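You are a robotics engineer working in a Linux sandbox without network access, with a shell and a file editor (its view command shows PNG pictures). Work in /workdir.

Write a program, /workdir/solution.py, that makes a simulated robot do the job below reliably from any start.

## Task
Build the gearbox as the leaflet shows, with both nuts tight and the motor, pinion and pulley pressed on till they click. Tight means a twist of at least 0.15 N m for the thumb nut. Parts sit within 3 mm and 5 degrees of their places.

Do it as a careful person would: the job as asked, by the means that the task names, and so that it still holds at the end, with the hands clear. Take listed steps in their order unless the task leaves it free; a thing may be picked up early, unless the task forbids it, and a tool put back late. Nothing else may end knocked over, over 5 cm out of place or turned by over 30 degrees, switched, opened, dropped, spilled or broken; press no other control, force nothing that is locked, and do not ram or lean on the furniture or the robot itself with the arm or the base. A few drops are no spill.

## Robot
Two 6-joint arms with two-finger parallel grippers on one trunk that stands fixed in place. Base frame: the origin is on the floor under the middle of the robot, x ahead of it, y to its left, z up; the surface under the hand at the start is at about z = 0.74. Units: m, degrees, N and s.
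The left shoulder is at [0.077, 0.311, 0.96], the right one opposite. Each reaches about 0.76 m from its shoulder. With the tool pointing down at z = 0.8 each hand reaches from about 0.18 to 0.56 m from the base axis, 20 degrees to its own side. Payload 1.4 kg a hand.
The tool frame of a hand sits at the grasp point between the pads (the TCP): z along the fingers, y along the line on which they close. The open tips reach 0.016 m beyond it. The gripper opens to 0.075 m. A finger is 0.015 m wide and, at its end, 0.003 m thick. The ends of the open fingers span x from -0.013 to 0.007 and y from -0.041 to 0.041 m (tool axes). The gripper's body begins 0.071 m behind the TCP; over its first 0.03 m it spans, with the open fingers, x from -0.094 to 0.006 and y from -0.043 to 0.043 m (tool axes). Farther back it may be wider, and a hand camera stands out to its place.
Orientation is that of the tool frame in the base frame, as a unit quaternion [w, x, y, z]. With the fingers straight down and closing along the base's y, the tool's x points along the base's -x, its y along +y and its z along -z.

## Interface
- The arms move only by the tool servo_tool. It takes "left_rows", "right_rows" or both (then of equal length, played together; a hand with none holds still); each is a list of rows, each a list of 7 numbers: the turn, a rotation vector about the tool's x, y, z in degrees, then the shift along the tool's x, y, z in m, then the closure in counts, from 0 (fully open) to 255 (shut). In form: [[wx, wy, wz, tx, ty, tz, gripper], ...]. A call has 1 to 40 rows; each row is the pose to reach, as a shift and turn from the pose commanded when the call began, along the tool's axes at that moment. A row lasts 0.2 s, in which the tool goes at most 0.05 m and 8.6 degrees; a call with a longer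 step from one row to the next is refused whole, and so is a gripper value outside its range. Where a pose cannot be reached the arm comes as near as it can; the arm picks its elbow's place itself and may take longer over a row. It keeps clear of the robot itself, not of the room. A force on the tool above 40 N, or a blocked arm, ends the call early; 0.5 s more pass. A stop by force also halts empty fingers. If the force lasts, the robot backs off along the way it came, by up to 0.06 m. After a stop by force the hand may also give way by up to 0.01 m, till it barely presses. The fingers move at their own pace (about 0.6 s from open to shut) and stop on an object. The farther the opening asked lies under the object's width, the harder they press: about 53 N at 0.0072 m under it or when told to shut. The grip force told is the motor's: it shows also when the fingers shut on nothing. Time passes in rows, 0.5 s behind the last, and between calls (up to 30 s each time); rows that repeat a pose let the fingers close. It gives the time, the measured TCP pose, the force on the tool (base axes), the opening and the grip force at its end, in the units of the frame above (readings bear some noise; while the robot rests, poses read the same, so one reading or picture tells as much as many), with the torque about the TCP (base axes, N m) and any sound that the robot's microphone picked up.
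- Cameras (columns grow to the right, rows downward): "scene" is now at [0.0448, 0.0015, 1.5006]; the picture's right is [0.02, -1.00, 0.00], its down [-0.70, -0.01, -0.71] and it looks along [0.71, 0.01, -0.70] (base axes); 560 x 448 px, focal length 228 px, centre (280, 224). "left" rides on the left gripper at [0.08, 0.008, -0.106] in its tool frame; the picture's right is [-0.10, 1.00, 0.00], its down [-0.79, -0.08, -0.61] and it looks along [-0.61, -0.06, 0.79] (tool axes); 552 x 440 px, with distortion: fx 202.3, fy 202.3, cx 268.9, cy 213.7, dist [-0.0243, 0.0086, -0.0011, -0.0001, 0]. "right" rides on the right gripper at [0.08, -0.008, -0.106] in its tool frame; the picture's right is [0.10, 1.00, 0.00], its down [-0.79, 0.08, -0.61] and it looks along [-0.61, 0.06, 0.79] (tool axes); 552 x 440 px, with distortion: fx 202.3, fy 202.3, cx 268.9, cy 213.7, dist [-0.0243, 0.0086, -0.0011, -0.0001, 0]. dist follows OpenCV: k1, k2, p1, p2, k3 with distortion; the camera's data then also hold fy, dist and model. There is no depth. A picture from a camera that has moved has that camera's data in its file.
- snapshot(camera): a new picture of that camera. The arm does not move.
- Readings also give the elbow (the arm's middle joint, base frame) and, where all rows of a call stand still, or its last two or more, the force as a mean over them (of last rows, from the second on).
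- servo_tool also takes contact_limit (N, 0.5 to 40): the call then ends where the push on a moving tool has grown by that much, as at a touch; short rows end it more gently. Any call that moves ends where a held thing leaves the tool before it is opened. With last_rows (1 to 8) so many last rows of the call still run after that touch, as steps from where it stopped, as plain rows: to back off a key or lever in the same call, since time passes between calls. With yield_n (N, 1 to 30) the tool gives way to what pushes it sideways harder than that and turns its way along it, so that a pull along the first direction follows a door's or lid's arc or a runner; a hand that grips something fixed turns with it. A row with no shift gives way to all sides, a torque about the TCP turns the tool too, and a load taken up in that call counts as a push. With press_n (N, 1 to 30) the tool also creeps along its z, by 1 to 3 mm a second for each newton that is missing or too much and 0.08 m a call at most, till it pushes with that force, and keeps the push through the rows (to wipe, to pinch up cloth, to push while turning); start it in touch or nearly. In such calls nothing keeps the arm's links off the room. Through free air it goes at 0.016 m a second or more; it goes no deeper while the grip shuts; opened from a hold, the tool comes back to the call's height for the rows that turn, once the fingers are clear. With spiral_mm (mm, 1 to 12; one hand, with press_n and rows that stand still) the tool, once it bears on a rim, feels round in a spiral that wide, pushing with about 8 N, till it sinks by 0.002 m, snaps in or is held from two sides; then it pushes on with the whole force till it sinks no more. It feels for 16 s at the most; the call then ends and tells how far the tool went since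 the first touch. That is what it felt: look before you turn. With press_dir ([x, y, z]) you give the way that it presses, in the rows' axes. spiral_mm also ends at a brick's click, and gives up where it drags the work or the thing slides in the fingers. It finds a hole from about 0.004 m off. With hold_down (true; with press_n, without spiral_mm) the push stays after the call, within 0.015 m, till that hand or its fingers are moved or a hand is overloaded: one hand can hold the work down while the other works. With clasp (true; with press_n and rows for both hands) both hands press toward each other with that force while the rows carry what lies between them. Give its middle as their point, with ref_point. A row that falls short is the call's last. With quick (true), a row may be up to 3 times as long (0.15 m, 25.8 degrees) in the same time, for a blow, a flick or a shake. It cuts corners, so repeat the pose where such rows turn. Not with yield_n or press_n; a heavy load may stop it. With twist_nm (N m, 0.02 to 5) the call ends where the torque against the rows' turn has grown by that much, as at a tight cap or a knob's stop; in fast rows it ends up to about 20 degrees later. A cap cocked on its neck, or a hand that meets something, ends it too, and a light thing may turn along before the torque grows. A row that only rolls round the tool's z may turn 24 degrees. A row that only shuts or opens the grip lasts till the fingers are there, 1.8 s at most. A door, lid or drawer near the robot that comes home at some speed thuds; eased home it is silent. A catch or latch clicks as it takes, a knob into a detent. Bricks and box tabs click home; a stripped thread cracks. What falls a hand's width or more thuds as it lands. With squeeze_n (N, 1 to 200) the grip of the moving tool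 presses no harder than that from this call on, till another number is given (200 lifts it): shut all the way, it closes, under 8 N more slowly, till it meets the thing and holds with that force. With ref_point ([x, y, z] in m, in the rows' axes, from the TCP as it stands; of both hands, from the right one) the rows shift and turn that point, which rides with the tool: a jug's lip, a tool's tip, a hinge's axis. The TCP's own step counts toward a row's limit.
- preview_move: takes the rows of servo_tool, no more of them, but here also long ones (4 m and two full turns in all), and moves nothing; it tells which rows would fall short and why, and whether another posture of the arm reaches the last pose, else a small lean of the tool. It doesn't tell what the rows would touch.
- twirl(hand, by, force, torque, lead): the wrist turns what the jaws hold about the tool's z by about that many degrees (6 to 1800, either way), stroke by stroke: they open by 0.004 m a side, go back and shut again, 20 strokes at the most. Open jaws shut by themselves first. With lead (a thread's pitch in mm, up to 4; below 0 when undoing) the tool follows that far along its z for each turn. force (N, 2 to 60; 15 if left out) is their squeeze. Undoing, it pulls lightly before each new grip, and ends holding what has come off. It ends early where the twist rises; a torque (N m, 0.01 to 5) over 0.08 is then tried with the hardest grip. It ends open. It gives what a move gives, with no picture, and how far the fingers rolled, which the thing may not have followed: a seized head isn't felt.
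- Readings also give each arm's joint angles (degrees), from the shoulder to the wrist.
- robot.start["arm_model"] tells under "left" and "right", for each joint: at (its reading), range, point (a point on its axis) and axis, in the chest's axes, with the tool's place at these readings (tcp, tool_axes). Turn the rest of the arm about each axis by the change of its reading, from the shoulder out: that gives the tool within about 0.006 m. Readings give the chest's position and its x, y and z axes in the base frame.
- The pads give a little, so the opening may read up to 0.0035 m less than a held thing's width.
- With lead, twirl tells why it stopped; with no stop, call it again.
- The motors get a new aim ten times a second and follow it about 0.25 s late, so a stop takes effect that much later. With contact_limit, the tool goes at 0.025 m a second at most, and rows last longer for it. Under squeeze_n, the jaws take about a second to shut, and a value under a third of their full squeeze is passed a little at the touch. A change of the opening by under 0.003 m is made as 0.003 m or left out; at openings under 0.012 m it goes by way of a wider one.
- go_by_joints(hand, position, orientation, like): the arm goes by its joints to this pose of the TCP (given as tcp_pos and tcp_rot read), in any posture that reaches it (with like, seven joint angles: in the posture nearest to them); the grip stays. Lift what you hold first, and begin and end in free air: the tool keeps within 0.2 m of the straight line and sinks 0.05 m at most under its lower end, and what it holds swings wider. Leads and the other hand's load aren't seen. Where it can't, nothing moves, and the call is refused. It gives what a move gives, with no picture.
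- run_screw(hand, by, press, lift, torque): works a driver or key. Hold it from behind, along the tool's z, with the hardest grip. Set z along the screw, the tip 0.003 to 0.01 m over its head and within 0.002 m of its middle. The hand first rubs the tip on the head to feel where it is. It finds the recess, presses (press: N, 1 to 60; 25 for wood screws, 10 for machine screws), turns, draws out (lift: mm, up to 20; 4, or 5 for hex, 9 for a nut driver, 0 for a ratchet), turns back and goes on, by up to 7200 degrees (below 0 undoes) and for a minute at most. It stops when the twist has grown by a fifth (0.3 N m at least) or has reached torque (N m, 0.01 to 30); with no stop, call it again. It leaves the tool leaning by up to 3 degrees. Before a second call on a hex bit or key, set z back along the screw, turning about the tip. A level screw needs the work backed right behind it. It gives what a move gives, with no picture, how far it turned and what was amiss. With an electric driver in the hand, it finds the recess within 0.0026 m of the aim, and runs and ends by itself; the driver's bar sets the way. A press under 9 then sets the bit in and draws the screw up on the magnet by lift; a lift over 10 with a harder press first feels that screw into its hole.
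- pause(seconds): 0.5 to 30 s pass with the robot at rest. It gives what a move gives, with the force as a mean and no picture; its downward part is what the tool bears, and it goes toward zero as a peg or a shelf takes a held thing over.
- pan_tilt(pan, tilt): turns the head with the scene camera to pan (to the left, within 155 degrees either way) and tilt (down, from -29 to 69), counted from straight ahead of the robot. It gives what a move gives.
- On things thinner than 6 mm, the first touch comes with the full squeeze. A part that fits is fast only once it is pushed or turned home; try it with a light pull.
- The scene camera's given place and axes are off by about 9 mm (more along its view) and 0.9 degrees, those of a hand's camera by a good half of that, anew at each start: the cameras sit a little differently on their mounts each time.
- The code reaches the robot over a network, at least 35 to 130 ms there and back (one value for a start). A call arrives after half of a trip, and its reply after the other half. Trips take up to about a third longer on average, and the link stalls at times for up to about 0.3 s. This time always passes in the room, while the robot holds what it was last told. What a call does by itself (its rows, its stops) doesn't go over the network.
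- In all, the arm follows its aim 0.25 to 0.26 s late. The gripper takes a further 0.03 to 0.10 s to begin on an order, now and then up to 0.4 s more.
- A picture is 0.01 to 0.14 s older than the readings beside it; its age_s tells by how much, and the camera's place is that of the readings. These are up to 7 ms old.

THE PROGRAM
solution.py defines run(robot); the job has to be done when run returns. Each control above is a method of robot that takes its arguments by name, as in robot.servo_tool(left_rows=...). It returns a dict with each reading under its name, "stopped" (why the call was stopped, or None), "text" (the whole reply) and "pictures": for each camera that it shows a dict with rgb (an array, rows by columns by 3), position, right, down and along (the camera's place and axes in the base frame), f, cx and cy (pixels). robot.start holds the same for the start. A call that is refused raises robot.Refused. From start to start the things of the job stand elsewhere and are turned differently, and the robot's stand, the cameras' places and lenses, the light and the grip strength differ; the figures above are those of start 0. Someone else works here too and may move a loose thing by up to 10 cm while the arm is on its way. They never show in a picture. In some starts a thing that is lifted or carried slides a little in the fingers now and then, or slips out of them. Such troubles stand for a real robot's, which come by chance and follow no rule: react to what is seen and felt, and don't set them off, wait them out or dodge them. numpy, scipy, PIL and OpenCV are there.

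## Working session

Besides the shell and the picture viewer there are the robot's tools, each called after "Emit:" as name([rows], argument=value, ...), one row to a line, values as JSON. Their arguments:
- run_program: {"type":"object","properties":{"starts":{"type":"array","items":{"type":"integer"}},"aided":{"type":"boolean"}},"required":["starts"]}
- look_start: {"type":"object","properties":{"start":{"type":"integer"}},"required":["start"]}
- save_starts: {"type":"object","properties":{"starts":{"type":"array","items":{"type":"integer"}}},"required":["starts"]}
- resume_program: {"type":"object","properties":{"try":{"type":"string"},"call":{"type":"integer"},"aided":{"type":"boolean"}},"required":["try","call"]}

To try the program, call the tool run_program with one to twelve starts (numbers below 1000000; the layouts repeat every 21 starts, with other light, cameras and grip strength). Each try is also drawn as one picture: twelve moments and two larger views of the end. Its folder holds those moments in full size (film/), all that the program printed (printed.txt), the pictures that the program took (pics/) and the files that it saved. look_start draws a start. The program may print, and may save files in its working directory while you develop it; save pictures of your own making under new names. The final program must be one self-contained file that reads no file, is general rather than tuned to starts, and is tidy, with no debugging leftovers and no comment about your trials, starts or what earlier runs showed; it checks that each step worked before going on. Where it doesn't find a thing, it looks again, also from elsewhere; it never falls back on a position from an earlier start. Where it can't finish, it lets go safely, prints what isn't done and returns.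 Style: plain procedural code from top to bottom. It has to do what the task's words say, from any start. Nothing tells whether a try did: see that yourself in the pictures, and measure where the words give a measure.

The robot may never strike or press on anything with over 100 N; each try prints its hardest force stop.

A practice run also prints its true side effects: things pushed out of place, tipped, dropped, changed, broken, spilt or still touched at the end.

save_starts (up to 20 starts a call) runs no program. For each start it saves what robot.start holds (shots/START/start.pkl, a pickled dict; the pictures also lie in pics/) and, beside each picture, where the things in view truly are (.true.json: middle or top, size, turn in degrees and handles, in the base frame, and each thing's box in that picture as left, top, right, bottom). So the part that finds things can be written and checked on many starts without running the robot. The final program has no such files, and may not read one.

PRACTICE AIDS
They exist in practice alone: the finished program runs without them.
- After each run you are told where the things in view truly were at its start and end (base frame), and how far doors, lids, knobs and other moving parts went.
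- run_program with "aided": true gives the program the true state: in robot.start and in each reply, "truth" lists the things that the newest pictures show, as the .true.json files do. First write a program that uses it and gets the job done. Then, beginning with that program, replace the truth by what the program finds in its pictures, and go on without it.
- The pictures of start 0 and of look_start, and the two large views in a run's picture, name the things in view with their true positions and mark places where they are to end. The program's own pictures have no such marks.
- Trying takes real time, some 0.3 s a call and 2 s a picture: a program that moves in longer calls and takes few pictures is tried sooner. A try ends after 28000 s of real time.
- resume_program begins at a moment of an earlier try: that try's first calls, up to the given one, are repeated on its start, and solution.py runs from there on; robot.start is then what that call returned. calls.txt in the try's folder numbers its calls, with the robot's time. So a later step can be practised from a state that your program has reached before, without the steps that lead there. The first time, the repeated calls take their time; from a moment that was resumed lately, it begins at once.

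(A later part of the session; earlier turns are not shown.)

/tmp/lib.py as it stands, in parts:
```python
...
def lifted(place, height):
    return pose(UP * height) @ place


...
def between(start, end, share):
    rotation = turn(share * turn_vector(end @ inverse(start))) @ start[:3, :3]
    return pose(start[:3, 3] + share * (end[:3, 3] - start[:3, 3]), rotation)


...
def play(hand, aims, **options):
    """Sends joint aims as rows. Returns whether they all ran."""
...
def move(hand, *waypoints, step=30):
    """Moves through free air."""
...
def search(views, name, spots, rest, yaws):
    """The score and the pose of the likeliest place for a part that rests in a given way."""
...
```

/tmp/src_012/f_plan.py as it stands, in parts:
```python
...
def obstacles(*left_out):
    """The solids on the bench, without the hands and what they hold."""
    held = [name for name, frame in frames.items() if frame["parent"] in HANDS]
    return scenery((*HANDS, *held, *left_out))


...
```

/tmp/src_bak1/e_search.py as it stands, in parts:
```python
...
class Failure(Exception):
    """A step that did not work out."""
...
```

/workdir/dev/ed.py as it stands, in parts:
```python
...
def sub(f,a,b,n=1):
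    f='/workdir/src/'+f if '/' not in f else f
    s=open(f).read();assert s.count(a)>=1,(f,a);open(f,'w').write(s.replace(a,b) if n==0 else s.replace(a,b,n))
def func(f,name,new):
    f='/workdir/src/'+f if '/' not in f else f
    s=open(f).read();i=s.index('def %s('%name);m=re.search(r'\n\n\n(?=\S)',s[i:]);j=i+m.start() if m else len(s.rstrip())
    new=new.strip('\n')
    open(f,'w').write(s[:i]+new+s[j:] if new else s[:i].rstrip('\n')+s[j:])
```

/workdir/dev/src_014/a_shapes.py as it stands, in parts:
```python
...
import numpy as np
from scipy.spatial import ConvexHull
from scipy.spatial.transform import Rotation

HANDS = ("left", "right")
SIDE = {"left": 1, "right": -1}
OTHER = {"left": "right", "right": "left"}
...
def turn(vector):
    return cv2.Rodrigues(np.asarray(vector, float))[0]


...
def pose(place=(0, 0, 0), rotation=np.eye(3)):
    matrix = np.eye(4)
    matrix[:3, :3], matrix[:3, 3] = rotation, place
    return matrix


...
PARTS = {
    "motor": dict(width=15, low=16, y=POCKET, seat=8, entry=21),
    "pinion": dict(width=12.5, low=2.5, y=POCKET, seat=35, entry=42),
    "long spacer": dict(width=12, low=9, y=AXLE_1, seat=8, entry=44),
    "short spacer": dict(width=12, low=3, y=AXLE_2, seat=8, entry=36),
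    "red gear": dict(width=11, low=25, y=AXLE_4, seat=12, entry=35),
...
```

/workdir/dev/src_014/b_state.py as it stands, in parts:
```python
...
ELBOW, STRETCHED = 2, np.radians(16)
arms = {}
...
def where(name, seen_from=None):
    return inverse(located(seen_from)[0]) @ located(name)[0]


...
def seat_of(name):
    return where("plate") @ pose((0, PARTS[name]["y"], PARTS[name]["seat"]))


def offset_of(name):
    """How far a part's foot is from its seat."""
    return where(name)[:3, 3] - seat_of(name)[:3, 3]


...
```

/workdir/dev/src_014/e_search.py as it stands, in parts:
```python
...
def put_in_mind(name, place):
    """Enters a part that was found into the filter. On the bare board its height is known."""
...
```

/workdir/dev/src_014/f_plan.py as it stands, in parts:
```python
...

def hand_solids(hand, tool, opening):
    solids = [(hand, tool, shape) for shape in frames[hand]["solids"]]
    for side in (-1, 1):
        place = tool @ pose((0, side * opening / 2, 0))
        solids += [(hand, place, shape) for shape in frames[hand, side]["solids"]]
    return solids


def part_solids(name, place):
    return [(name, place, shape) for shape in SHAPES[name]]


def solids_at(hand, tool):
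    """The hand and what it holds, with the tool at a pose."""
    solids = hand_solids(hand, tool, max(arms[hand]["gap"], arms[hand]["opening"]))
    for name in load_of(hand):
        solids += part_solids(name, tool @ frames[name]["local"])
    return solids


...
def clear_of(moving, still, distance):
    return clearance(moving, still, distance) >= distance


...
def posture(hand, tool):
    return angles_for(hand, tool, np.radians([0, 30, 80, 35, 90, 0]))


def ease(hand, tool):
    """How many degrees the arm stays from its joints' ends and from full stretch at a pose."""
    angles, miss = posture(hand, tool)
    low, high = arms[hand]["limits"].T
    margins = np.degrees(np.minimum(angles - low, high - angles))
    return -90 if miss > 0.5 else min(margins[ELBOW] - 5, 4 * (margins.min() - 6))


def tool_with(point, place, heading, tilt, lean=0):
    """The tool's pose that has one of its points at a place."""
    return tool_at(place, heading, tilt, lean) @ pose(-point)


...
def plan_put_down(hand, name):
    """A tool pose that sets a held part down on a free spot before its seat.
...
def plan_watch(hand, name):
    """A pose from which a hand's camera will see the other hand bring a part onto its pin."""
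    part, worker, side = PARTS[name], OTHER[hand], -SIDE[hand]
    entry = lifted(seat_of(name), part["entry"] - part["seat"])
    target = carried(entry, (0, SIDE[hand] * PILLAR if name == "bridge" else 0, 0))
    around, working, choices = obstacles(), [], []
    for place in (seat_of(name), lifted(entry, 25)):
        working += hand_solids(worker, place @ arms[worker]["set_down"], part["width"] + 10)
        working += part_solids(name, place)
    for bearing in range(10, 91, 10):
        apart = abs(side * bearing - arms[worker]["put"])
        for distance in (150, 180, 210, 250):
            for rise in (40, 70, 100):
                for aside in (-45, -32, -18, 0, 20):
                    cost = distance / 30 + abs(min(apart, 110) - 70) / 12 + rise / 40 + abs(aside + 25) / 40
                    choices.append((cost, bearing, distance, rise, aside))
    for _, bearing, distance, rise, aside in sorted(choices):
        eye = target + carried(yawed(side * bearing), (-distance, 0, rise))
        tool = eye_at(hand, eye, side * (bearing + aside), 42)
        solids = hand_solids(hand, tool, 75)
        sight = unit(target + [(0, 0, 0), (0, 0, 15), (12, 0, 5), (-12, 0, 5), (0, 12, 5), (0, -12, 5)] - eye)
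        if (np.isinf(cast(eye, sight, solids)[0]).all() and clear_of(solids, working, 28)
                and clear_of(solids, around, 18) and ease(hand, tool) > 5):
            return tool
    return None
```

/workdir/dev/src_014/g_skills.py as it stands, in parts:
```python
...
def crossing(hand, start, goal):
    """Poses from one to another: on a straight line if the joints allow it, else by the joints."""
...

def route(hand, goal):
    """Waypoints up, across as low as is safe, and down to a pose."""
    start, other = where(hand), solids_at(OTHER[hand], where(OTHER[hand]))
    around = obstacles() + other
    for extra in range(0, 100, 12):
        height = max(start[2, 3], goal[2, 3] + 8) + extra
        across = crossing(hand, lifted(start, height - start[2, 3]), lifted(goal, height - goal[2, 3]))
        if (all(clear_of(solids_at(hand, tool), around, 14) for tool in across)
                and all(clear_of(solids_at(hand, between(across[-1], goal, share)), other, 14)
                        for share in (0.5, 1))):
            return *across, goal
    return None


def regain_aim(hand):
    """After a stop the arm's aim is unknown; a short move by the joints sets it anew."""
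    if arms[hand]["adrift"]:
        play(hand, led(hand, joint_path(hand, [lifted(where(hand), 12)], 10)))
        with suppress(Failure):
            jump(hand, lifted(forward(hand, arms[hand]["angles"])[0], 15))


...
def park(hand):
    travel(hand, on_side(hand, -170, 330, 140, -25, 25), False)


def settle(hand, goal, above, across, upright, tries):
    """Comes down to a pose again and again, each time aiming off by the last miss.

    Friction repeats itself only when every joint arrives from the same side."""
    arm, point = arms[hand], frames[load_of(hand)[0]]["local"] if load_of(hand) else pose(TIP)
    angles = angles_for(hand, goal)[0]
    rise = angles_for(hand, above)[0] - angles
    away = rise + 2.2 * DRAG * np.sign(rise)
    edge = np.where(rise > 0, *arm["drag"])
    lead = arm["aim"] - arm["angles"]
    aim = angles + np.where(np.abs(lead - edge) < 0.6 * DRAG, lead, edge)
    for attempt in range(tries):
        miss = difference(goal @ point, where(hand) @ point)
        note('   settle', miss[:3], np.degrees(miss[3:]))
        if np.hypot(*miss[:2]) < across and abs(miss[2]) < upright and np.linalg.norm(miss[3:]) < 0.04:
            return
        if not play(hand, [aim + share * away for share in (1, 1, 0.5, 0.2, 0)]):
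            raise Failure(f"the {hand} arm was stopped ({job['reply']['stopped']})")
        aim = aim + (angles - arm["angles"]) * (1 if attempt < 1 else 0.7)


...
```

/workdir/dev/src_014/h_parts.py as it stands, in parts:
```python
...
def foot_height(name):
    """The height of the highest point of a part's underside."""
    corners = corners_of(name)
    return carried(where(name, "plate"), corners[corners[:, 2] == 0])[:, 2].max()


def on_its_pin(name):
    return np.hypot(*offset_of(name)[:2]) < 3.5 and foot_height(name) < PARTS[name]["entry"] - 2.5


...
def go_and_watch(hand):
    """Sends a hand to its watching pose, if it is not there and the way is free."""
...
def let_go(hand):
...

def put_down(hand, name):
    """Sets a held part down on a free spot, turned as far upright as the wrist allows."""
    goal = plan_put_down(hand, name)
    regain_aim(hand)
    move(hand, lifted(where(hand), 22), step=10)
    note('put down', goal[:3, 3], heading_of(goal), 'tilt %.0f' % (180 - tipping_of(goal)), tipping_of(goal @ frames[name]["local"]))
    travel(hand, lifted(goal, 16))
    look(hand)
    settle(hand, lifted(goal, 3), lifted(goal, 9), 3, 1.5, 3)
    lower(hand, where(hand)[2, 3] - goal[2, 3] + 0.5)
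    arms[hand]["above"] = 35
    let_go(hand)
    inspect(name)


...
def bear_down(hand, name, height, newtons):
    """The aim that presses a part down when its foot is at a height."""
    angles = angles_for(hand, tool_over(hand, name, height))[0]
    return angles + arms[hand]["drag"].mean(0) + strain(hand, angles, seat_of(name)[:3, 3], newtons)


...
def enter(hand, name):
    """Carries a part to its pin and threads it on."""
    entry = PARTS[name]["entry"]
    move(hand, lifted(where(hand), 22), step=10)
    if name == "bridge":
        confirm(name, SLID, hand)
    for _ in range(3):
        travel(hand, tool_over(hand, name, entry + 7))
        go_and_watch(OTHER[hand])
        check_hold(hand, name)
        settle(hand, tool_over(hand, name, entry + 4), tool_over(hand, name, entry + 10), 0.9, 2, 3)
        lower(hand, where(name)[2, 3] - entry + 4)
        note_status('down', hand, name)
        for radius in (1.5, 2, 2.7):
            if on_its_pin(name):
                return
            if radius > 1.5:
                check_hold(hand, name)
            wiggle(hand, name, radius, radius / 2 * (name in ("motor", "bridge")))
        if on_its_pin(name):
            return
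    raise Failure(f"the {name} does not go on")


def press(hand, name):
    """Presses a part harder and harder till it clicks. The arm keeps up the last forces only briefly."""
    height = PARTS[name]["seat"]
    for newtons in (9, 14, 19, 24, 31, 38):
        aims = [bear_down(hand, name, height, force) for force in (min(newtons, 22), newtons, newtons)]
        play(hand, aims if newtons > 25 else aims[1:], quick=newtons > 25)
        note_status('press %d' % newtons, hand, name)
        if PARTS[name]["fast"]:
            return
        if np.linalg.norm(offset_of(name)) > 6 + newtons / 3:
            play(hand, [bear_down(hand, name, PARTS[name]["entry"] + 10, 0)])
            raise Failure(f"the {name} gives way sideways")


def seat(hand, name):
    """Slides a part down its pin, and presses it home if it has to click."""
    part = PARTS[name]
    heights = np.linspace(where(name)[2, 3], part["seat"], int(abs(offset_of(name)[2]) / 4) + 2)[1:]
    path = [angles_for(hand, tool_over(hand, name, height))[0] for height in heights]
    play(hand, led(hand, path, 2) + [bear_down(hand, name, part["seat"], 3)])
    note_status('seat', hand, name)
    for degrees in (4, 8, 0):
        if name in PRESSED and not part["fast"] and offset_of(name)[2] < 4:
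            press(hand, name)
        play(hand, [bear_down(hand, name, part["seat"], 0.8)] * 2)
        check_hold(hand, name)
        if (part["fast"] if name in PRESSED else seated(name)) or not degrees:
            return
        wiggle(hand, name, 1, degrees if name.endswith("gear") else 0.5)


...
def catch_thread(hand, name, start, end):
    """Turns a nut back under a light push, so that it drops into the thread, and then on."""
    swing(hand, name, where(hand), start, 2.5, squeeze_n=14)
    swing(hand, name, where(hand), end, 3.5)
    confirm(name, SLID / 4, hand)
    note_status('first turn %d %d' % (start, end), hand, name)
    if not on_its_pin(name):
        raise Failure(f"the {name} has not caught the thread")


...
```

View /tmp/a.png

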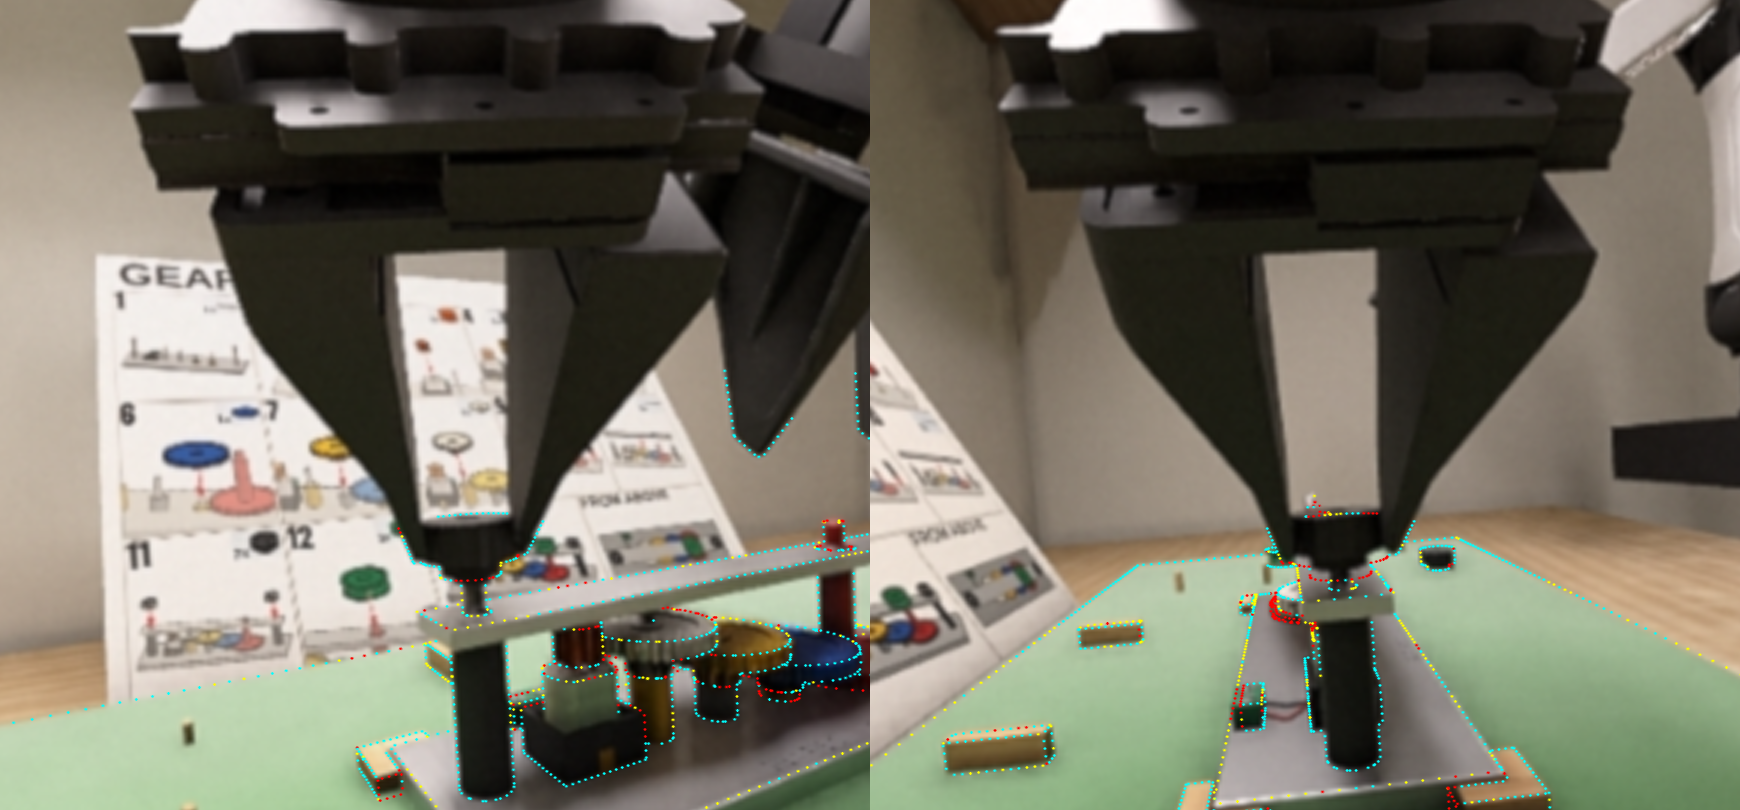

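```bash
cd /workdir && for s in 17 22 24 27 31; do echo "== $s"; grep -E "FAILURE|STOP|look failed|first turn|HEARD" runs/014_start$s/dev.txt | grep -v "other arm" | cut -c1-170 | head -14; tail -1 runs/014_start$s/printed.txt; done; grep -h "first turn" runs/01[23]*/dev.txt | cut -c1-90
```

```text
== 17
[11 14 28]    look failed right 0.02
[43 99 302] HEARD snap
[44 100 308] STOP stopped in row 1 (left hand): the arm was blocked; the commanded pose is now the measured one []
[70 138 492] HEARD snap
[242 410 1509]    look failed right 0.02
[246 416 1519]    look failed right 0.02
[269 455 1666]    look failed left 0.02
[276 466 1698]    look failed left 0.02
[312 538 2037]    first turn 55 -90 [0.04 2.44 6.09] F [-12.2, -0.1, -0.2] M [0.02, 0.02, 0.01] lead [-0.1   0.72 -0.8   0.25 -0.36 -0.42] gap 22.7 14.5
[421 803 3525]    first turn 90 -35 [ 1.35 -0.95  4.92] F [-10.1, -6.1, -1.7] M [0.12, -0.09, 0.09] lead [ 0.36  0.42  0.49 -0.32  1.11  0.74] gap 22.7 13.9
[563 1054 5142]    look failed right 0.02
[583 1081 5258] HEARD snap
The gearbox is built.
== 22
[15 22 48]    look failed right 0.02
[44 100 304] HEARD snap
[81 153 614] HEARD snap
[366 615 2620]    first turn 55 -90 [0.09 1.42 5.7 ] F [-12.0, -0.2, 0.6] M [0.13, -0.06, 0.07] lead [-0.18  0.61 -0.34 -0.43 -0.63 -0.26] gap 22.7 14.5
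[507 883 4336]    first turn 85 -35 [-0.03 -0.16  5.8 ] F [-9.0, -7.6, -1.5] M [0.02, 0.13, 0.1] lead [ 0.23  1.01 -1.46  1.46  0.38  0.53] gap 22.7 14.4
[623 1104 5498]    look failed right 0.02
[671 1169 5811] HEARD snap
The gearbox is built.
== 24
[15 21 42]    look failed right 0.02
[43 99 295] HEARD snap
[68 136 472] HEARD snap
[258 437 1720] STOP stopped in row 15 (right hand): the force on the tool passed its limit at 40 N (the readings are from after the stop); the commanded pose is now the m
[272 463 1783]    look failed right 0.02
[276 468 1796]    look failed right 0.02
[282 476 1823]    look failed right 0.02
[286 485 1854]    look failed right 0.02
[337 573 2328]    first turn 55 -90 [0.07 3.41 6.14] F [-10.5, -0.8, 0.4] M [0.07, 0.03, 0.06] lead [-0.02  1.   -0.37  0.17  0.21 -0.12] gap 22.9 14.8
[417 780 3481] STOP stopped in row 12 (left hand): the held thing left the tool; the commanded pose is now the measured one []
[453 843 3852]    first turn 90 -40 [ 0.15 -0.35  5.35] F [-8.4, -5.9, -2.0] M [0.13, -0.05, 0.09] lead [ 0.21  0.45 -0.67  0.95  0.76  0.52] gap 22.6 15.1
[587 1100 5375] HEARD snap
The gearbox is built.
== 27
[13 19 37]    look failed left 0.02
[43 103 304] HEARD snap
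[49 110 353]    look failed left 0.02
[74 149 525] HEARD snap
[330 587 2362]    first turn 50 -90 [0.02 2.64 5.99] F [-6.6, -0.3, 0.6] M [-0.03, 0.04, 0.0] lead [-0.39  0.85 -0.68  0.24 -0.63 -0.82] gap 22.5 14.9
[453 846 3870]    first turn 90 -35 [ 0.82 -0.64  4.93] F [-7.5, -7.0, -0.3] M [0.13, 0.09, 0.06] lead [ 0.15  0.94 -0.8   0.4   0.28  0.23] gap 22.7 12.7
[641 1163 5804]    look failed left 0.02
[647 1177 5940] FAILURE the left arm was stopped (None) 
[648 1180 5946] FAILURE the right arm was stopped (None) 
[652 1188 5959] FAILURE the left arm was stopped (None) 
[654 1192 5967] FAILURE the right arm was stopped (None) 
[658 1200 5979] FAILURE the left arm was stopped (None) 
[660 1205 5989] FAILURE the right arm was stopped (None) 
[662 1210 5998] FAILURE the right arm was stopped (None) 
Not done: pulley.
== 31
[39 98 269] HEARD snap
[65 138 428] HEARD snap
[247 437 1618]    look failed right 0.02
[274 485 1785]    look failed left 0.02
[285 503 1897]    look failed left 0.02
[323 579 2291]    first turn 50 -90 [-0.12  2.35  5.88] F [-8.6, 0.4, 0.5] M [0.03, -0.06, 0.05] lead [-0.12  0.23  0.5  -1.11 -0.22  0.06] gap 22.7 15.1
[448 847 3852]    first turn 85 -35 [-0.92  0.6   5.98] F [0.0, -0.1, -0.1] M [0.02, 0.07, 0.08] lead [ 0.14  1.35 -1.56  1.29  0.6   0.76] gap 22.9 14.5
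[616 1150 5669] HEARD snap
[616 1150 5669] STOP stopped in row 3 (right hand): the arm was blocked; the commanded pose is now the measured one []
The gearbox is built.
[314 582 2682]    first turn 55 -90 [0.16 0.56 5.69] F [-9.1, -1.3, -0.2] M [0.0, -0.07, 0
[451 868 4585]    first turn 85 -35 [-1.41  1.28  6.75] F [-8.0, -6.3, -1.5] M [0.11, -0.0
[312 577 2596]    first turn 55 -90 [-0.04  2.2   6.05] F [-10.6, -1.2, -0.2] M [-0.01, -0
[455 857 4555]    first turn 85 -35 [-0.25 -0.03  5.59] F [-10.4, -8.4, -0.1] M [0.08, 0.0
[424 927 4027]    first turn 50 -90 [0.13 3.39 6.21] F [2.1, -0.7, 1.4] M [0.04, 0.11, 0.0
[545 1234 5782]    first turn 45 -85 [0.63 1.04 0.72] F [-9.3, 1.2, -1.2] M [0.04, 0.05, 0
[583 1305 6276]    first turn 85 -35 [-0.61  0.33  6.03] F [-10.2, -7.7, -2.2] M [0.05, 0.
[311 576 2599]    first turn 55 -90 [0.08 2.04 5.91] F [-9.2, 0.1, -0.8] M [0.02, -0.16, 0
[417 827 4192]    first turn 90 -40 [-1.09  0.8   6.15] F [-9.9, -7.8, -1.7] M [0.05, -0.0
[314 569 2581]    first turn 55 -90 [-0.13  0.75  5.84] F [3.2, -0.1, -0.1] M [-0.04, 0.07
[421 819 4161]    first turn 90 -35 [-0.64  0.07  6.08] F [-8.4, -6.3, -1.6] M [0.06, -0.0
[309 562 2723]    first turn 55 -90 [ 0.17 -2.43  5.2 ] F [-10.5, 0.9, 0.0] M [0.09, -0.14
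```

```bash
cd /workdir && for s in 17 22 24 27 31; do echo "== $s"; python3 - <<E
import re
out=[];cur=[]
for l in open('runs/014_start$s/dev.txt'):
    if 'tighten' in l: cur.append(re.search(r'M \[[^,]*,[^,]*, ([^\]]*)\]',l).group(1))
    elif cur and ('open' in l or 'LEFT' in l): print(' '.join(cur)[-150:], len(cur));cur=[]
    if 'LEFT' in l and 'nut' in l: print(l[:150].strip())
E
done
```

```text
== 17
0.22 0.22 0.3 0.33 0.55 0.55 6
[401 762 3304] LEFT first nut 1 [ 0.08 -0.15  0.25] [-0.01 -0.32] fast True err [-1.4  -0.37  0.25] tilt 0 yaw -100.0
0.03 0.08 0.05 0.07 0.0 0.12 0.06 0.07 0.08 0.04 0.12 0.12 0.06 0.0 0.07 0.08 0.13 0.07 0.03 0.13 0.09 0.04 0.11 0.12 0.1 0.08 0.1 0.06 0.08 0.1 0.08 31
0.08 0.09 0.09 0.04 0.1 0.11 0.07 0.1 0.08 0.16 0.22 0.18 0.28 0.34 0.33 0.29 0.3 0.45 0.39 0.5 20
[559 1043 5123] LEFT second nut 1 [ 0.   -0.17 -0.21] [ 0.55 -0.31] fast True err [ 0.71 -0.38 -0.21] tilt 0 yaw -123.0
== 22
03 0.0 0.04 0.11 0.08 0.08 0.09 0.01 0.04 0.07 0.05 0.05 0.04 0.08 0.08 0.13 0.09 0.09 0.06 0.09 0.09 0.1 0.07 0.11 0.05 0.11 0.09 0.12 0.08 0.17 0.28 36
0.31 0.23 0.43 0.48 0.57 5
[484 836 4029] LEFT first nut 1 [ 0.02 -0.13 -0.03] [ 0.   -0.47] fast True err [-0.53 -0.78 -0.03] tilt 0 yaw -95.0
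0.1 0.05 0.08 0.1 0.07 0.06 0.07 0.06 0.06 0.11 0.08 0.11 0.03 0.11 0.06 0.11 0.13 0.09 0.11 0.13 0.1 0.11 0.07 0.04 0.08 0.1 0.07 0.1 0.09 0.12 30
0.09 0.11 0.12 0.15 0.12 0.14 0.2 0.24 0.29 0.35 0.47 0.48 0.57 13
[644 1126 5622] LEFT second nut 1 [ 0.2  -0.22 -0.1 ] [ 0.35 -0.27] fast True err [ 0.78  0.15 -0.1 ] tilt 0 yaw -129.0
== 24
0.22 0.21 0.28 0.27 0.6 0.45 0.45 7
[432 799 3605] LEFT first nut 1 [0.61 0.19 0.08] [ 0.04 -0.53] fast True err [-0.87 -0.55  0.08] tilt 0 yaw -106.0
0.07 0.08 0.06 0.11 0.04 0.06 0.09 0.11 0.1 0.1 0.11 0.14 0.13 0.08 0.1 0.12 0.1 0.08 0.08 0.11 0.16 0.14 0.15 0.24 0.19 0.39 0.33 0.48 0.55 29
[565 1063 5242] LEFT second nut 1 [ 0.06 -0.29 -0.06] [0.17 0.02] fast True err [-0.43  0.03 -0.06] tilt 0 yaw -123.0
== 27
0.02 0.04 0.01 0.03 0.06 0.1 0.01 0.07 0.03 0.04 0.08 0.03 0.09 0.05 0.13 0.11 0.15 0.17 0.13 0.28 0.29 0.42 0.48 0.38 0.41 0.42 0.55 27
[435 804 3636] LEFT first nut 1 [ 0.12 -0.01  0.15] [-0.02 -0.39] fast True err [-0.35 -0.61  0.15] tilt 0 yaw -104.0
05 0.01 0.1 0.07 0.06 0.08 0.09 0.09 0.04 0.07 0.06 0.1 0.04 0.03 0.08 0.03 0.04 0.02 0.09 0.06 0.09 0.04 0.06 -0.01 0.06 0.07 0.06 0.05 0.06 0.03 0.0 31
0.02 0.06 0.1 0.04 0.03 0.02 0.11 0.08 0.13 0.11 0.17 0.16 0.14 0.24 0.24 0.29 0.39 0.4 0.43 0.48 0.51 21
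[592 1104 5497] LEFT second nut 1 [ 0.24 -0.28 -0.2 ] [ 0.64 -0.18] fast True err [ 0.66  0.14 -0.2 ] tilt 0 yaw -130.0
== 31
0.04 0.07 0.08 0.1 0.04 0.06 0.03 0.04 0.08 0.07 0.06 0.07 0.14 0.12 -0.07 0.1 0.18 0.18 0.25 0.28 0.27 0.3 0.28 0.34 0.4 0.37 0.43 0.6 28
[429 805 3652] LEFT first nut 1 [-0.07  0.27  0.08] [-0.02 -0.31] fast True err [-0.53 -0.54  0.08] tilt 0 yaw -102.0
0.03 0.02 0.1 0.07 0.07 0.1 0.08 0.07 0.09 0.07 0.06 0.12 0.08 0.05 0.05 0.08 0.08 0.11 0.13 0.1 0.08 0.11 0.09 0.06 0.09 0.1 0.11 0.11 0.09 0.09 30
0.11 0.09 0.07 0.16 0.24 0.21 0.29 0.35 0.3 0.39 0.37 0.5 0.42 13
[583 1098 5422] LEFT second nut 1 [ 0.14 -0.11 -0.21] [ 0.68 -0.2 ] fast True err [ 0.72  0.11 -0.22] tilt 0 yaw -128.0
```

```bash
cd /workdir && awk '/^\[23[0-9] /{f=1} f{print; n++} n>62{exit}' runs/014_start24/dev.txt | cut -c1-215
```

```text
[230 395 1498]    down [-0.41  0.51 54.33] F [-0.7, -1.2, 1.4] M [0.01, 0.03, 0.04] lead [ 0.11  0.91  0.21 -0.14  0.31  0.13] gap 12.5 56.3
[231 398 1526]    wiggle [-1.34 -0.25 45.86] F [-0.3, -1.5, 0.5] M [0.05, -0.11, 0.0] lead [-0.01  0.7   0.71  3.23 -0.43 -0.17] gap 12.5 56.3
[232 401 1554]    seat [ 1.01 -0.22  2.07] F [-1.2, -1.1, 1.0] M [0.02, -0.13, -0.04] lead [ 0.07  1.43  0.36  2.88 -0.47  0.33] gap 12.2 56.2
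[234 402 1564]       unseen right [('red gear', 0.11, 22.0)]
[235 402 1567]    held [[0.82, 45.0], [0.92, 28.0]] [-0.27 -0.09  2.19] tilt [0.84 0.63] yaw 20.1 in hand [21.56 -0.01 32.76] 49.1 err [ 0.52 -0.53  0.19] tilt 1 yaw -97.0
[236 406 1595]    wiggle [-0.25  0.68 -0.74] F [3.4, 3.0, 1.5] M [0.01, 0.04, -0.03] lead [ 0.    0.95  1.32  2.73 -0.42 -0.09] gap 12.2 56.3
[238 407 1604]       unseen right [('red gear', 0.1, 21.0)]
[239 407 1609]    held [[0.97, 46.0], [0.93, 29.0]] [0.3  0.16 0.19] tilt [0.18 0.15] yaw 20.0 in hand [21.64 -0.01 32.67] 49.3 err [-0.14 -0.45  0.19] tilt 0 yaw -97.0
[242 411 1619]       unseen right [('red gear', 0.23, 37.0)]
[243 411 1620]       unseen left [('short spacer', 0.32, 18.0)]
[243 411 1620] LEFT first sleeve 1 [0.41 0.15 0.05] [-0.39  0.12] fast False err [-0.23 -0.46  0.05] tilt 0 yaw -97.0
[243 411 1622]    plan value 25.6
[243 411 1622] ===== second sleeve right tilt 36 19.999999999999996 30 True
[244 418 1631]    watch (array([-56.25,  40.73,  80.06]), np.float64(15.000000000000002))
[249 425 1646]       unseen right [('first nut', 0.35, 30.0)]
[249 425 1646]    settle [-0.02  0.59  0.12] [0.03 0.1  0.07]
[249 425 1646] pick [  85.03 -170.45   -0.  ] off [-0.01 -0.58 -0.13]
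[250 426 1650] gap 12.200000000000001 55.9
[252 431 1666]    watch (array([-56.25,  40.73,  80.06]), np.float64(15.000000000000002))
[253 431 1668]       unseen right [('pulley', 0.29, 14.0)]
[254 431 1671]    held [[0.91, 44.0], [1.0, 32.0]] [-0.27 -2.99 61.18] tilt [-0.14  0.24] yaw 29.5 in hand [18.89  0.05 35.38] 35.8 err [-0.85 -0.56  0.18] tilt 1 yaw -81.0
[254 431 1671]    settle [ 0.27  2.99 -1.18] [0.24 0.15 0.53]
[255 434 1676]    settle [-1.09  0.07 -1.95] [-0.11  0.26 -0.06]
[256 436 1681]    settle [-0.3   0.22  0.02] [ 0.05 -0.22  0.2 ]
[257 437 1686]    down [ 0.56  0.41 53.4 ] F [2.7, 0.5, 3.3] M [-0.02, 0.15, 0.03] lead [ 0.12  0.72  0.57 -0.49  0.1   0.12] gap 12.2 55.9
[258 437 1720] STOP stopped in row 15 (right hand): the force on the tool passed its limit at 40 N (the readings are from after the stop); the commanded pose is now the measured one []
[258 441 1720]    seat [-0.47 -0.4  -0.11] F [1.6, 1.6, -0.3] M [-0.02, 0.05, 0.06] lead [0. 0. 0. 0. 0. 0.] gap 12.2 56.1
[261 442 1735]    held [[1.0, 40.0], [1.0, 29.0]] [-0.34 -0.12  0.23] tilt [0.19 0.2 ] yaw 30.1 in hand [18.75  0.1  35.24] 35.9 err [0.2  0.29 0.23] tilt 1 yaw -80.0
[264 446 1747]       unseen right [('pulley', 0.35, 21.0)]
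[265 446 1749] LEFT second sleeve 1 [ 0.04 -0.17 -0.03] [-0.34 -0.06] fast False err [ 0.39  0.15 -0.03] tilt 0 yaw -79.0
[265 446 1750]    plan value 17.8
[265 446 1750] ===== bridge right tilt 48 89.99999999999999 90 True
[269 459 1773]    watch (array([-38.62, 190.02, 110.07]), np.float64(35.0))
[272 463 1783]       fit right 0.02 0.64 4.9 []
[272 463 1783]    look failed right 0.02
[274 465 1787]       fit right 0.02 0.63 4.9 []
[274 465 1787]       fit right 0.5 0.69 2.9 []
[276 468 1796]       fit right 0.02 0.44 5.0 []
[276 468 1796]    look failed right 0.02
[278 470 1800]       fit right 0.02 0.45 5.2 []
[278 470 1801]       fit right 0.5 0.65 4.0 []
[278 470 1801]       unseen right [('second sleeve', 0.0, 14.0)]
[278 470 1801]    settle [ 3.58 -0.24 -2.46] [-0.22  0.13 -0.19]
[279 472 1805]    settle [-1.36 -0.42 -1.07] [0.19 0.43 0.01]
[279 472 1805] pick [100.17   2.46   9.78] off [1.25 0.47 1.05]
[280 474 1814] gap 20.8 55.9
[282 476 1823]       fit right 0.02 0.42 2.9 []
[282 476 1823]    look failed right 0.02
[284 477 1829]       fit right 0.02 0.43 2.9 []
[284 477 1829]       fit right 0.5 0.59 2.3 []
[284 477 1830]       fit right 0.5 0.58 2.3 []
[284 477 1830]       fit right 0.5 0.55 2.5 []
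[284 477 1831]       fit right 0.5 0.49 2.9 []
[284 477 1832]       fit right 0.5 0.55 2.5 []
[284 477 1832]       unseen right [('red gear', 0.31, 208.0)]
[285 485 1852]    watch (array([-38.62, 190.02, 110.07]), np.float64(35.0))
[286 485 1854]       fit right 0.02 0.35 1.2 []
[286 485 1854]    look failed right 0.02
[289 486 1862]    held [[0.94, 220.0], [0.96, 58.0]] [12.06  1.96 25.13] tilt [-1.08  0.06] yaw -0.7 in hand [ 4.76  0.84 15.25] 45.2 err [-0.51 -0.2   0.65] tilt 1 yaw -91.0
[289 486 1862]    settle [-12.06  -1.96  -5.13] [0.05 1.08 0.65]
[290 489 1868]    settle [1.25 1.74 5.1 ] [ 0.28 -0.26  0.27]
[291 490 1873]    settle [ 1.73 -0.41  1.35] [ 0.33 -0.27 -0.09]
[293 494 1884]    down [-0.36  0.47 10.16] F [0.0, -0.1, 1.1] M [-0.02, 0.05, 0.0] lead [ 0.09  0.51  0.18 -0.78 -0.06  0.04] gap 20.8 56.5
```

```bash
cd /workdir/dev && cat ed.py && cat > e1.py <<'E'
from ed import *
sub('a_shapes.py','from scipy.spatial import ConvexHull\n','from scipy.spatial import ConvexHull\nfrom scipy.spatial.distance import cdist\n')
func('b_state.py','forward','''def chain(hand, angles):
    """The tool's pose, and each joint's axis and point, in the base frame."""
    arm, link, axes, points = arms[hand], np.eye(4), [], []
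    for axis, point, angle in zip(arm["axes"], arm["points"], angles - arm["zero"]):
        axes.append(link[:3, :3] @ axis)
        points.append(link[:3, :3] @ point + link[:3, 3])
        rotation = turn(axis * angle)
        link = link @ pose(point - rotation @ point, rotation)
    return link @ arm["tool"], axes, points


def forward(hand, angles):
    """The tool's pose in the base frame, and each joint's twist (shift at the origin, turn)."""
    tool, axes, points = chain(hand, angles)
    return tool, np.vstack([np.cross(points, axes).T, np.transpose(axes)])
''')
sub('f_plan.py','''def tool_with(''','''def arm_gap(hand, tool, other_tool):
    """How near either forearm's middle line comes to the other arm's, with the tools at two poses."""
    forearms, wrists = [], []
    for side, place in ((hand, tool), (OTHER[hand], other_tool)):
        end, _, points = chain(side, posture(side, place)[0])
        forearms.append(np.linspace(points[ELBOW], points[3], 12))
        wrists.append(np.linspace([points[3], points[5]], [points[5], end[:3, 3]], 6).reshape(-1, 3))
    return min(cdist(forearms[0], np.r_[forearms[1], wrists[1]]).min(), cdist(wrists[0], forearms[1]).min())


def tool_with(''')
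sub('f_plan.py','''def hand_solids(''','''# The robot refuses to bring its arms much nearer to each other than this.
ARM_ROOM = 148


def hand_solids(''')
sub('f_plan.py','''    around, working, choices = obstacles(), [], []
    for place in (seat_of(name), lifted(entry, 25)):
        working += hand_solids(worker, place @ arms[worker]["set_down"], part["width"] + 10)
        working += part_solids(name, place)
''','''    around, working, others, choices = obstacles(), [], [], []
    for place in (seat_of(name), lifted(entry, 25)):
        others.append(place @ arms[worker]["set_down"])
        working += hand_solids(worker, others[-1], part["width"] + 10) + part_solids(name, place)
''')
sub('f_plan.py','''                and clear_of(solids, around, 18) and ease(hand, tool) > 5):
''','''                and clear_of(solids, around, 18) and ease(hand, tool) > 5
                and all(arm_gap(hand, tool, other) > ARM_ROOM + 10 for other in others)):
''')
func('g_skills.py','route','''def route(hand, goal):
    """Waypoints up, across as low as is safe, and down to a pose; if need be after a step aside."""
    here, other_tool = where(hand), where(OTHER[hand])
    other = solids_at(OTHER[hand], other_tool)
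    around, room = obstacles() + other, min(ARM_ROOM, arm_gap(hand, here, other_tool) - 2)
    for aside, extra in product((0, 70), range(0, 100, 12)):
        start = pose((0, SIDE[hand] * aside, 0)) @ here
        height = max(start[2, 3], goal[2, 3] + 8) + extra
        across = crossing(hand, lifted(start, height - start[2, 3]), lifted(goal, height - goal[2, 3]))
        across = [between(here, start, share) for share in (0.3, 0.6, 1) if aside] + across
        down = [between(across[-1], goal, share) for share in (0.5, 1)]
        if (all(clear_of(solids_at(hand, tool), around, 14) for tool in across)
                and all(clear_of(solids_at(hand, tool), other, 14) for tool in down)
                and all(arm_gap(hand, tool, other_tool) > room for tool in across + down)):
            return *across, goal
    return None
''')
sub('g_skills.py','''            return
        if not play(hand, [aim + share''','''            return
        if attempt and np.linalg.norm(miss[:3]) > 18:
            raise Failure(f"the {hand} hand is held up")
        if not play(hand, [aim + share''')
sub('h_parts.py','< 3.5 and foot_height(name) < PARTS[name]["entry"] - 2.5','< 5 and foot_height(name) < PARTS[name]["entry"] - 2.5')
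sub('h_parts.py','''def put_down(hand, name):''','''def lift(hand, name):
    """Lifts a held part. Near its pin it may be fast, so there it is tried with a light pull first."""
    regain_aim(hand)
    start = where(hand)
    if np.hypot(*offset_of(name)[:2]) < 12:
        move(hand, lifted(start, 11), step=5)
        if where(hand)[2, 3] < start[2, 3] + 4:
            move(hand, start, step=5)
            let_go(hand)
            put_in_mind(name, lifted(seat_of(name), np.clip(offset_of(name)[2], 0, 6)))
            raise Failure(f"the {name} is fast on its pin")
    move(hand, lifted(start, 22), step=10)


def put_down(hand, name):''')
sub('h_parts.py','''    goal = plan_put_down(hand, name)
    regain_aim(hand)
    move(hand, lifted(where(hand), 22), step=10)
''','''    goal = plan_put_down(hand, name)
    lift(hand, name)
''')
sub('h_parts.py','''    entry = PARTS[name]["entry"]
    move(hand, lifted(where(hand), 22), step=10)
''','''    entry = PARTS[name]["entry"]
    lift(hand, name)
''')
sub('h_parts.py','''    height = PARTS[name]["seat"]
    for newtons''','''    height = PARTS[name]["seat"]
    park(OTHER[hand])
    for newtons''')
sub('h_parts.py','''        play(hand, [bear_down(hand, name, part["seat"], 0.8)] * 2)
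''','''        play(hand, [bear_down(hand, name, part["seat"], 0.8)] * 2)
        go_and_watch(OTHER[hand])
''')
sub('h_parts.py','''    if not on_its_pin(name):
        raise Failure(f"the {name} has not caught the thread")''','''    if foot_height(name) > PARTS[name]["entry"] - 2 or np.hypot(*offset_of(name)[:2]) > 8:
        raise Failure(f"the {name} has not caught the thread")''')
E
python3 e1.py && cd .. && sh dev/build.sh x7 && cat src/e_search.py
```

```text
import re
def sub(f,a,b,n=1):
    f='/workdir/src/'+f if '/' not in f else f
    s=open(f).read();assert s.count(a)>=1,(f,a);open(f,'w').write(s.replace(a,b) if n==0 else s.replace(a,b,n))
def func(f,name,new):
    f='/workdir/src/'+f if '/' not in f else f
    s=open(f).read();i=s.index('def %s('%name);m=re.search(r'\n\n\n(?=\S)',s[i:]);j=i+m.start() if m else len(s.rstrip())
    new=new.strip('\n')
    open(f,'w').write(s[:i]+new+s[j:] if new else s[:i].rstrip('\n')+s[j:])
2113 solution.py


# ---------------------------------------------------------------- finding things

def find_board():
    """Places the robot on the bench by the green board in the head camera's picture."""
    for pan, tilt in ((0, 50), (30, 50), (-30, 50), (0, 65), (0, 30)):
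        call("pan_tilt", pan=pan, tilt=tilt)
        picture = take_picture("scene")
        view, eye = make_view("scene", picture), camera_pose(picture)
        set_up_camera("scene", "base", eye, 1.8)
        green = cv2.morphologyEx(view["green"].astype(np.uint8), cv2.MORPH_OPEN, np.ones((3, 3)))
        count, labels, stats, _ = cv2.connectedComponentsWithStats(green)
        for label in sorted(range(1, count), key=lambda i: -stats[i, cv2.CC_STAT_AREA])[:4]:
            sight = rays(view, eye, np.argwhere(labels == label)[:, ::-1] * 1.0)
            spots = eye[:3, 3] + sight * ((765 - eye[2, 3]) / np.minimum(sight[:, 2:], -0.05))
            middle, sides, angle = cv2.minAreaRect(spots[:, :2].astype(np.float32))
            if abs(max(sides) - 600) > 70 or abs(min(sides) - 290) > 50:
                continue
            heading = (angle + (90 if sides[0] > sides[1] else 0) + 90) % 180 - 90
            bench = pose((*middle, 765)) @ yawed(heading)
            set_frame("base", None, inverse(bench), spread((15, 15, 6), (0.2, 0.2, 1.5)))
            fit(view)
            if agreement([view], "board")[0] > 0.4:
                return
    raise Failure("the board is not to be seen")


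def explain(view):
    """Notes how far the known things let the eye see, and how well they account for each pixel."""
    solids, size, tint = scenery(ARM_FRAMES) + view["hands"], view["green"].shape, view["tint"]
    pixels = np.argwhere(np.ones((size[0] // 2, size[1] // 2)))[:, ::-1] * 2.0 + 0.5
    depth, hit, _ = cast(view["eye"][:3, 3], rays(view, view["eye"], pixels), solids, 0.5)
    view["depth"], hit = (a.reshape(size[0] // 2, -1).repeat(2, 0).repeat(2, 1) for a in (depth, hit))
    stuffs = np.array([shape["stuff"] for _, _, shape in solids] + ["room"])
    view["open"] = ~np.isin(stuffs, ("room", "finger", "hand", "lens"))[hit]
    shaded = view["green"] & (likeness(tint, "teal", 1) < 0.3)
    view["explained"] = np.maximum(likeness(tint, "board", 1), shaded * np.clip(2 + 2 * tint[..., 2], 0, 1))
    for stuff in set(stuffs) & set(COLOURS) - {"board"}:
        own = cv2.dilate((stuffs == stuff)[hit].astype(np.uint8), np.ones((5, 5))) > 0
        fits = likeness(tint[own], stuff, 0) + likeness(tint[own], stuff, 1)
        view["explained"][own] = np.maximum(view["explained"][own], np.minimum(2 * fits, 1))
    view["gains"] = {}


def gain_map(view, stuff, top):
    """How much better a stuff accounts for each pixel than the known things do."""
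    if (stuff, top) not in view["gains"]:
        alike = np.minimum(1.5 * likeness(view["tint"], stuff, top), 1)
        view["gains"][stuff, top] = (alike - view["explained"]) / (alike + view["explained"] + 0.2)
    return view["gains"][stuff, top]


def skin(name, rest, sight):
    """Evenly spread points on the side of a part that is in sight, the stuff and face at each,
    and the area that they cover."""
    right = unit(np.cross(sight, UP))
    plane = np.array([right, np.cross(sight, right)])
    outline = carried(rest, corners_of(name)) @ plane.T
    rows, sides = 21 if name == "bridge" else 11, np.ptp(outline, axis=0)
    marks = (np.argwhere(np.ones((rows, rows))) + 0.5) / rows
    origin = -2000 * sight
    directions = unit((outline.min(0) + marks * sides) @ plane - origin)
    depth, hit, normal = cast(origin, directions, [(name, rest, shape) for shape in SHAPES[name]], -0.7)
    met = np.flatnonzero(hit >= 0)
    faces = [(SHAPES[name][hit[i]]["stuff"], int(normal[i, 2] > 0.7)) for i in met]
    return origin + directions[met] * depth[met, None], faces, sides.prod() * len(met) / rows ** 2


def pixels_of(view, points):
    """The rows and columns at which bench points fall, and whether they would show there."""
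    pixels = project(view, view["eye"], points)
    shown = in_picture(view, pixels, 2)
    column, row = np.moveaxis(np.where(shown[..., None], pixels + 0.5, 0).astype(int), -1, 0)
    shown &= view["depth"][row, column] > np.linalg.norm(points - view["eye"][:3, 3], axis=-1) - 12
    return row, column, shown & view["open"][row, column]


def scores(views, name, rest, spots):
    """How much better the pictures are explained by the part resting at each spot."""
    gain, shows = np.zeros((2, len(spots)))
    for view in views:
        sights = spots - view["eye"][:3, 3]
        near = np.minimum(220 / np.linalg.norm(sights, axis=1), 2) ** 2
        kinds, kind = np.unique((unit(sights) * 3).round(), axis=0, return_inverse=True)
        for own in (kind == number for number in range(len(kinds))):
            sight = unit(sights[own].mean(0) + 1e-6)
            local, faces, area = skin(name, rest, sight)
            size = area / skin(name, pose(), sight)[2] if tipping_of(rest) > 1 else 1
            row, column, shown = pixels_of(view, spots[own, None] + local)
            better = [gain_map(view, *face)[row[:, i], column[:, i]] for i, face in enumerate(faces)]
            gain[own] += near[own] * size * (np.transpose(better) * shown).mean(1)
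            shows[own] += near[own] * shown.mean(1)
    return gain / (shows + 0.2)


def grid(middle, half_x, half_y, step):
    x, y = np.mgrid[-half_x:half_x + 0.1:step, -half_y:half_y + 0.1:step]
    return np.c_[x.ravel(), y.ravel(), 0 * x.ravel()] + middle


def ground(name):
    """Places for a part on the board and on top of what is known to stand on it."""
    sky = 1e5 * UP
    directions = unit(grid((0, 0, 0), 144, 298, 4) - sky)
    spots = sky + directions * cast(sky, directions, obstacles())[0][:, None]
    if name == "bridge":
        heights = spots[:, 2].reshape(73, -1)
        spots[:, 2] = cv2.dilate(heights * (heights < 11), np.ones((7, 51))).ravel()
    return spots


def search(views, name, spots, rest, yaws):
    """The score and the pose of the likeliest place for a part that rests in a given way."""
    corners = carried(rest, corners_of(name))
    hints = np.zeros(len(spots))
    for view in views:
        best = np.max([gain_map(view, shape["stuff"], top) for shape in SHAPES[name] for top in (0, 1)], 0)
        row, column, shown = pixels_of(view, spots + UP * (corners[:, 2].max() - 3))
        hints += shown * cv2.dilate(np.maximum(cv2.blur(best, (3, 3)), 0), np.ones((5, 5)))[row, column]
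    spots = spots[np.argsort(-hints)[:np.clip((hints > 0.1).sum(), 1, 2500 if name == "bridge" else 600)]]
    step = 4
    while step >= 1:
        table = np.array([scores(views, name, yawed(yaw) @ rest, spots) for yaw in yaws])
        i, j = np.unravel_index(table.argmax(), table.shape)
        found = table[i, j], pose(spots[j]) @ yawed(yaws[i]) @ rest
        step /= 2
        spots = grid(spots[j], 2 * step, 2 * step, step)
        if len(yaws) > 1:
            yaws = yaws[i] + (yaws[1] - yaws[0]) / 2 * np.arange(-1, 2)
    return found


def seek(views, name, spots, rests):
    """Scores and poses of the likeliest places for a part, one for each way to rest, the best first."""
    part, found = PARTS[name], []
    for view in views:
        explain(view)
    for degrees in rests:
        yaws = np.arange(0, 360, 20) if degrees % 180 else [0]
        if degrees == 0:
            yaws = {"bridge": np.arange(-84, 85, 6), "motor": np.arange(-90, 90, 30)}.get(name, yaws)
        rest = resting(name, turn((np.radians(degrees), 0, 0)))
        found.append(search(views, name, spots, rest, yaws))
        if degrees == 90 and name not in EITHER_WAY:
            about_face = heading_of(found[-1][1] @ inverse(rest)) + np.array([160, 180, 200])
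            found.append(search(views, name, spots, rest, about_face))
    if part["tried"]:
        heights = np.arange(part["entry"] - part["seat"] + 1)[:, None]
        score, place = search(views, name, seat_of(name)[:3, 3] + heights * UP, yawed(90 * (name == "motor")), [0])
        found.append((1.2 * score, place))
    note('   seek', name, [('%.2f' % s, int(tipping_of(p)), middle_of(name, p).round().tolist()) for s, p in found])
    return sorted(found, key=lambda pair: -pair[0])


def put_in_mind(name, place):
    """Enters a part that was found into the filter. On the bare board its height is known."""
    aloft = carried(place, corners_of(name))[:, 2].min() > 1
    if tipping_of(place) > 1:
        sigmas = spread((2.5, 2.5, 0.3 + aloft), (1.5 + 1.5 * aloft, 1.5 + 1.5 * aloft, 10))
    elif name == "bridge":
        sigmas = spread((2.5, 2.5, 1.5), (1.5 * PARTS[name]["tried"], 0, 2))
    else:
        sigmas = spread((2.5, 2.5, 1.5 * aloft), (0, 0, 15 * (name == "motor")))
    set_frame(name, None, place, sigmas, SHAPES[name])


def try_place(views, name, place):
    """Fits a part's edges in earlier pictures, beginning at a guess. Returns the share that shows."""
    put_in_mind(name, place)
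    views = [dict(view, frame="earlier camera") for view in views]
    for view in views:
        set_frame("earlier camera", None, view["eye"], spread(0.3, 0.1))
        fit(view, earlier=True)
    return agreement(views, name)[0]
```

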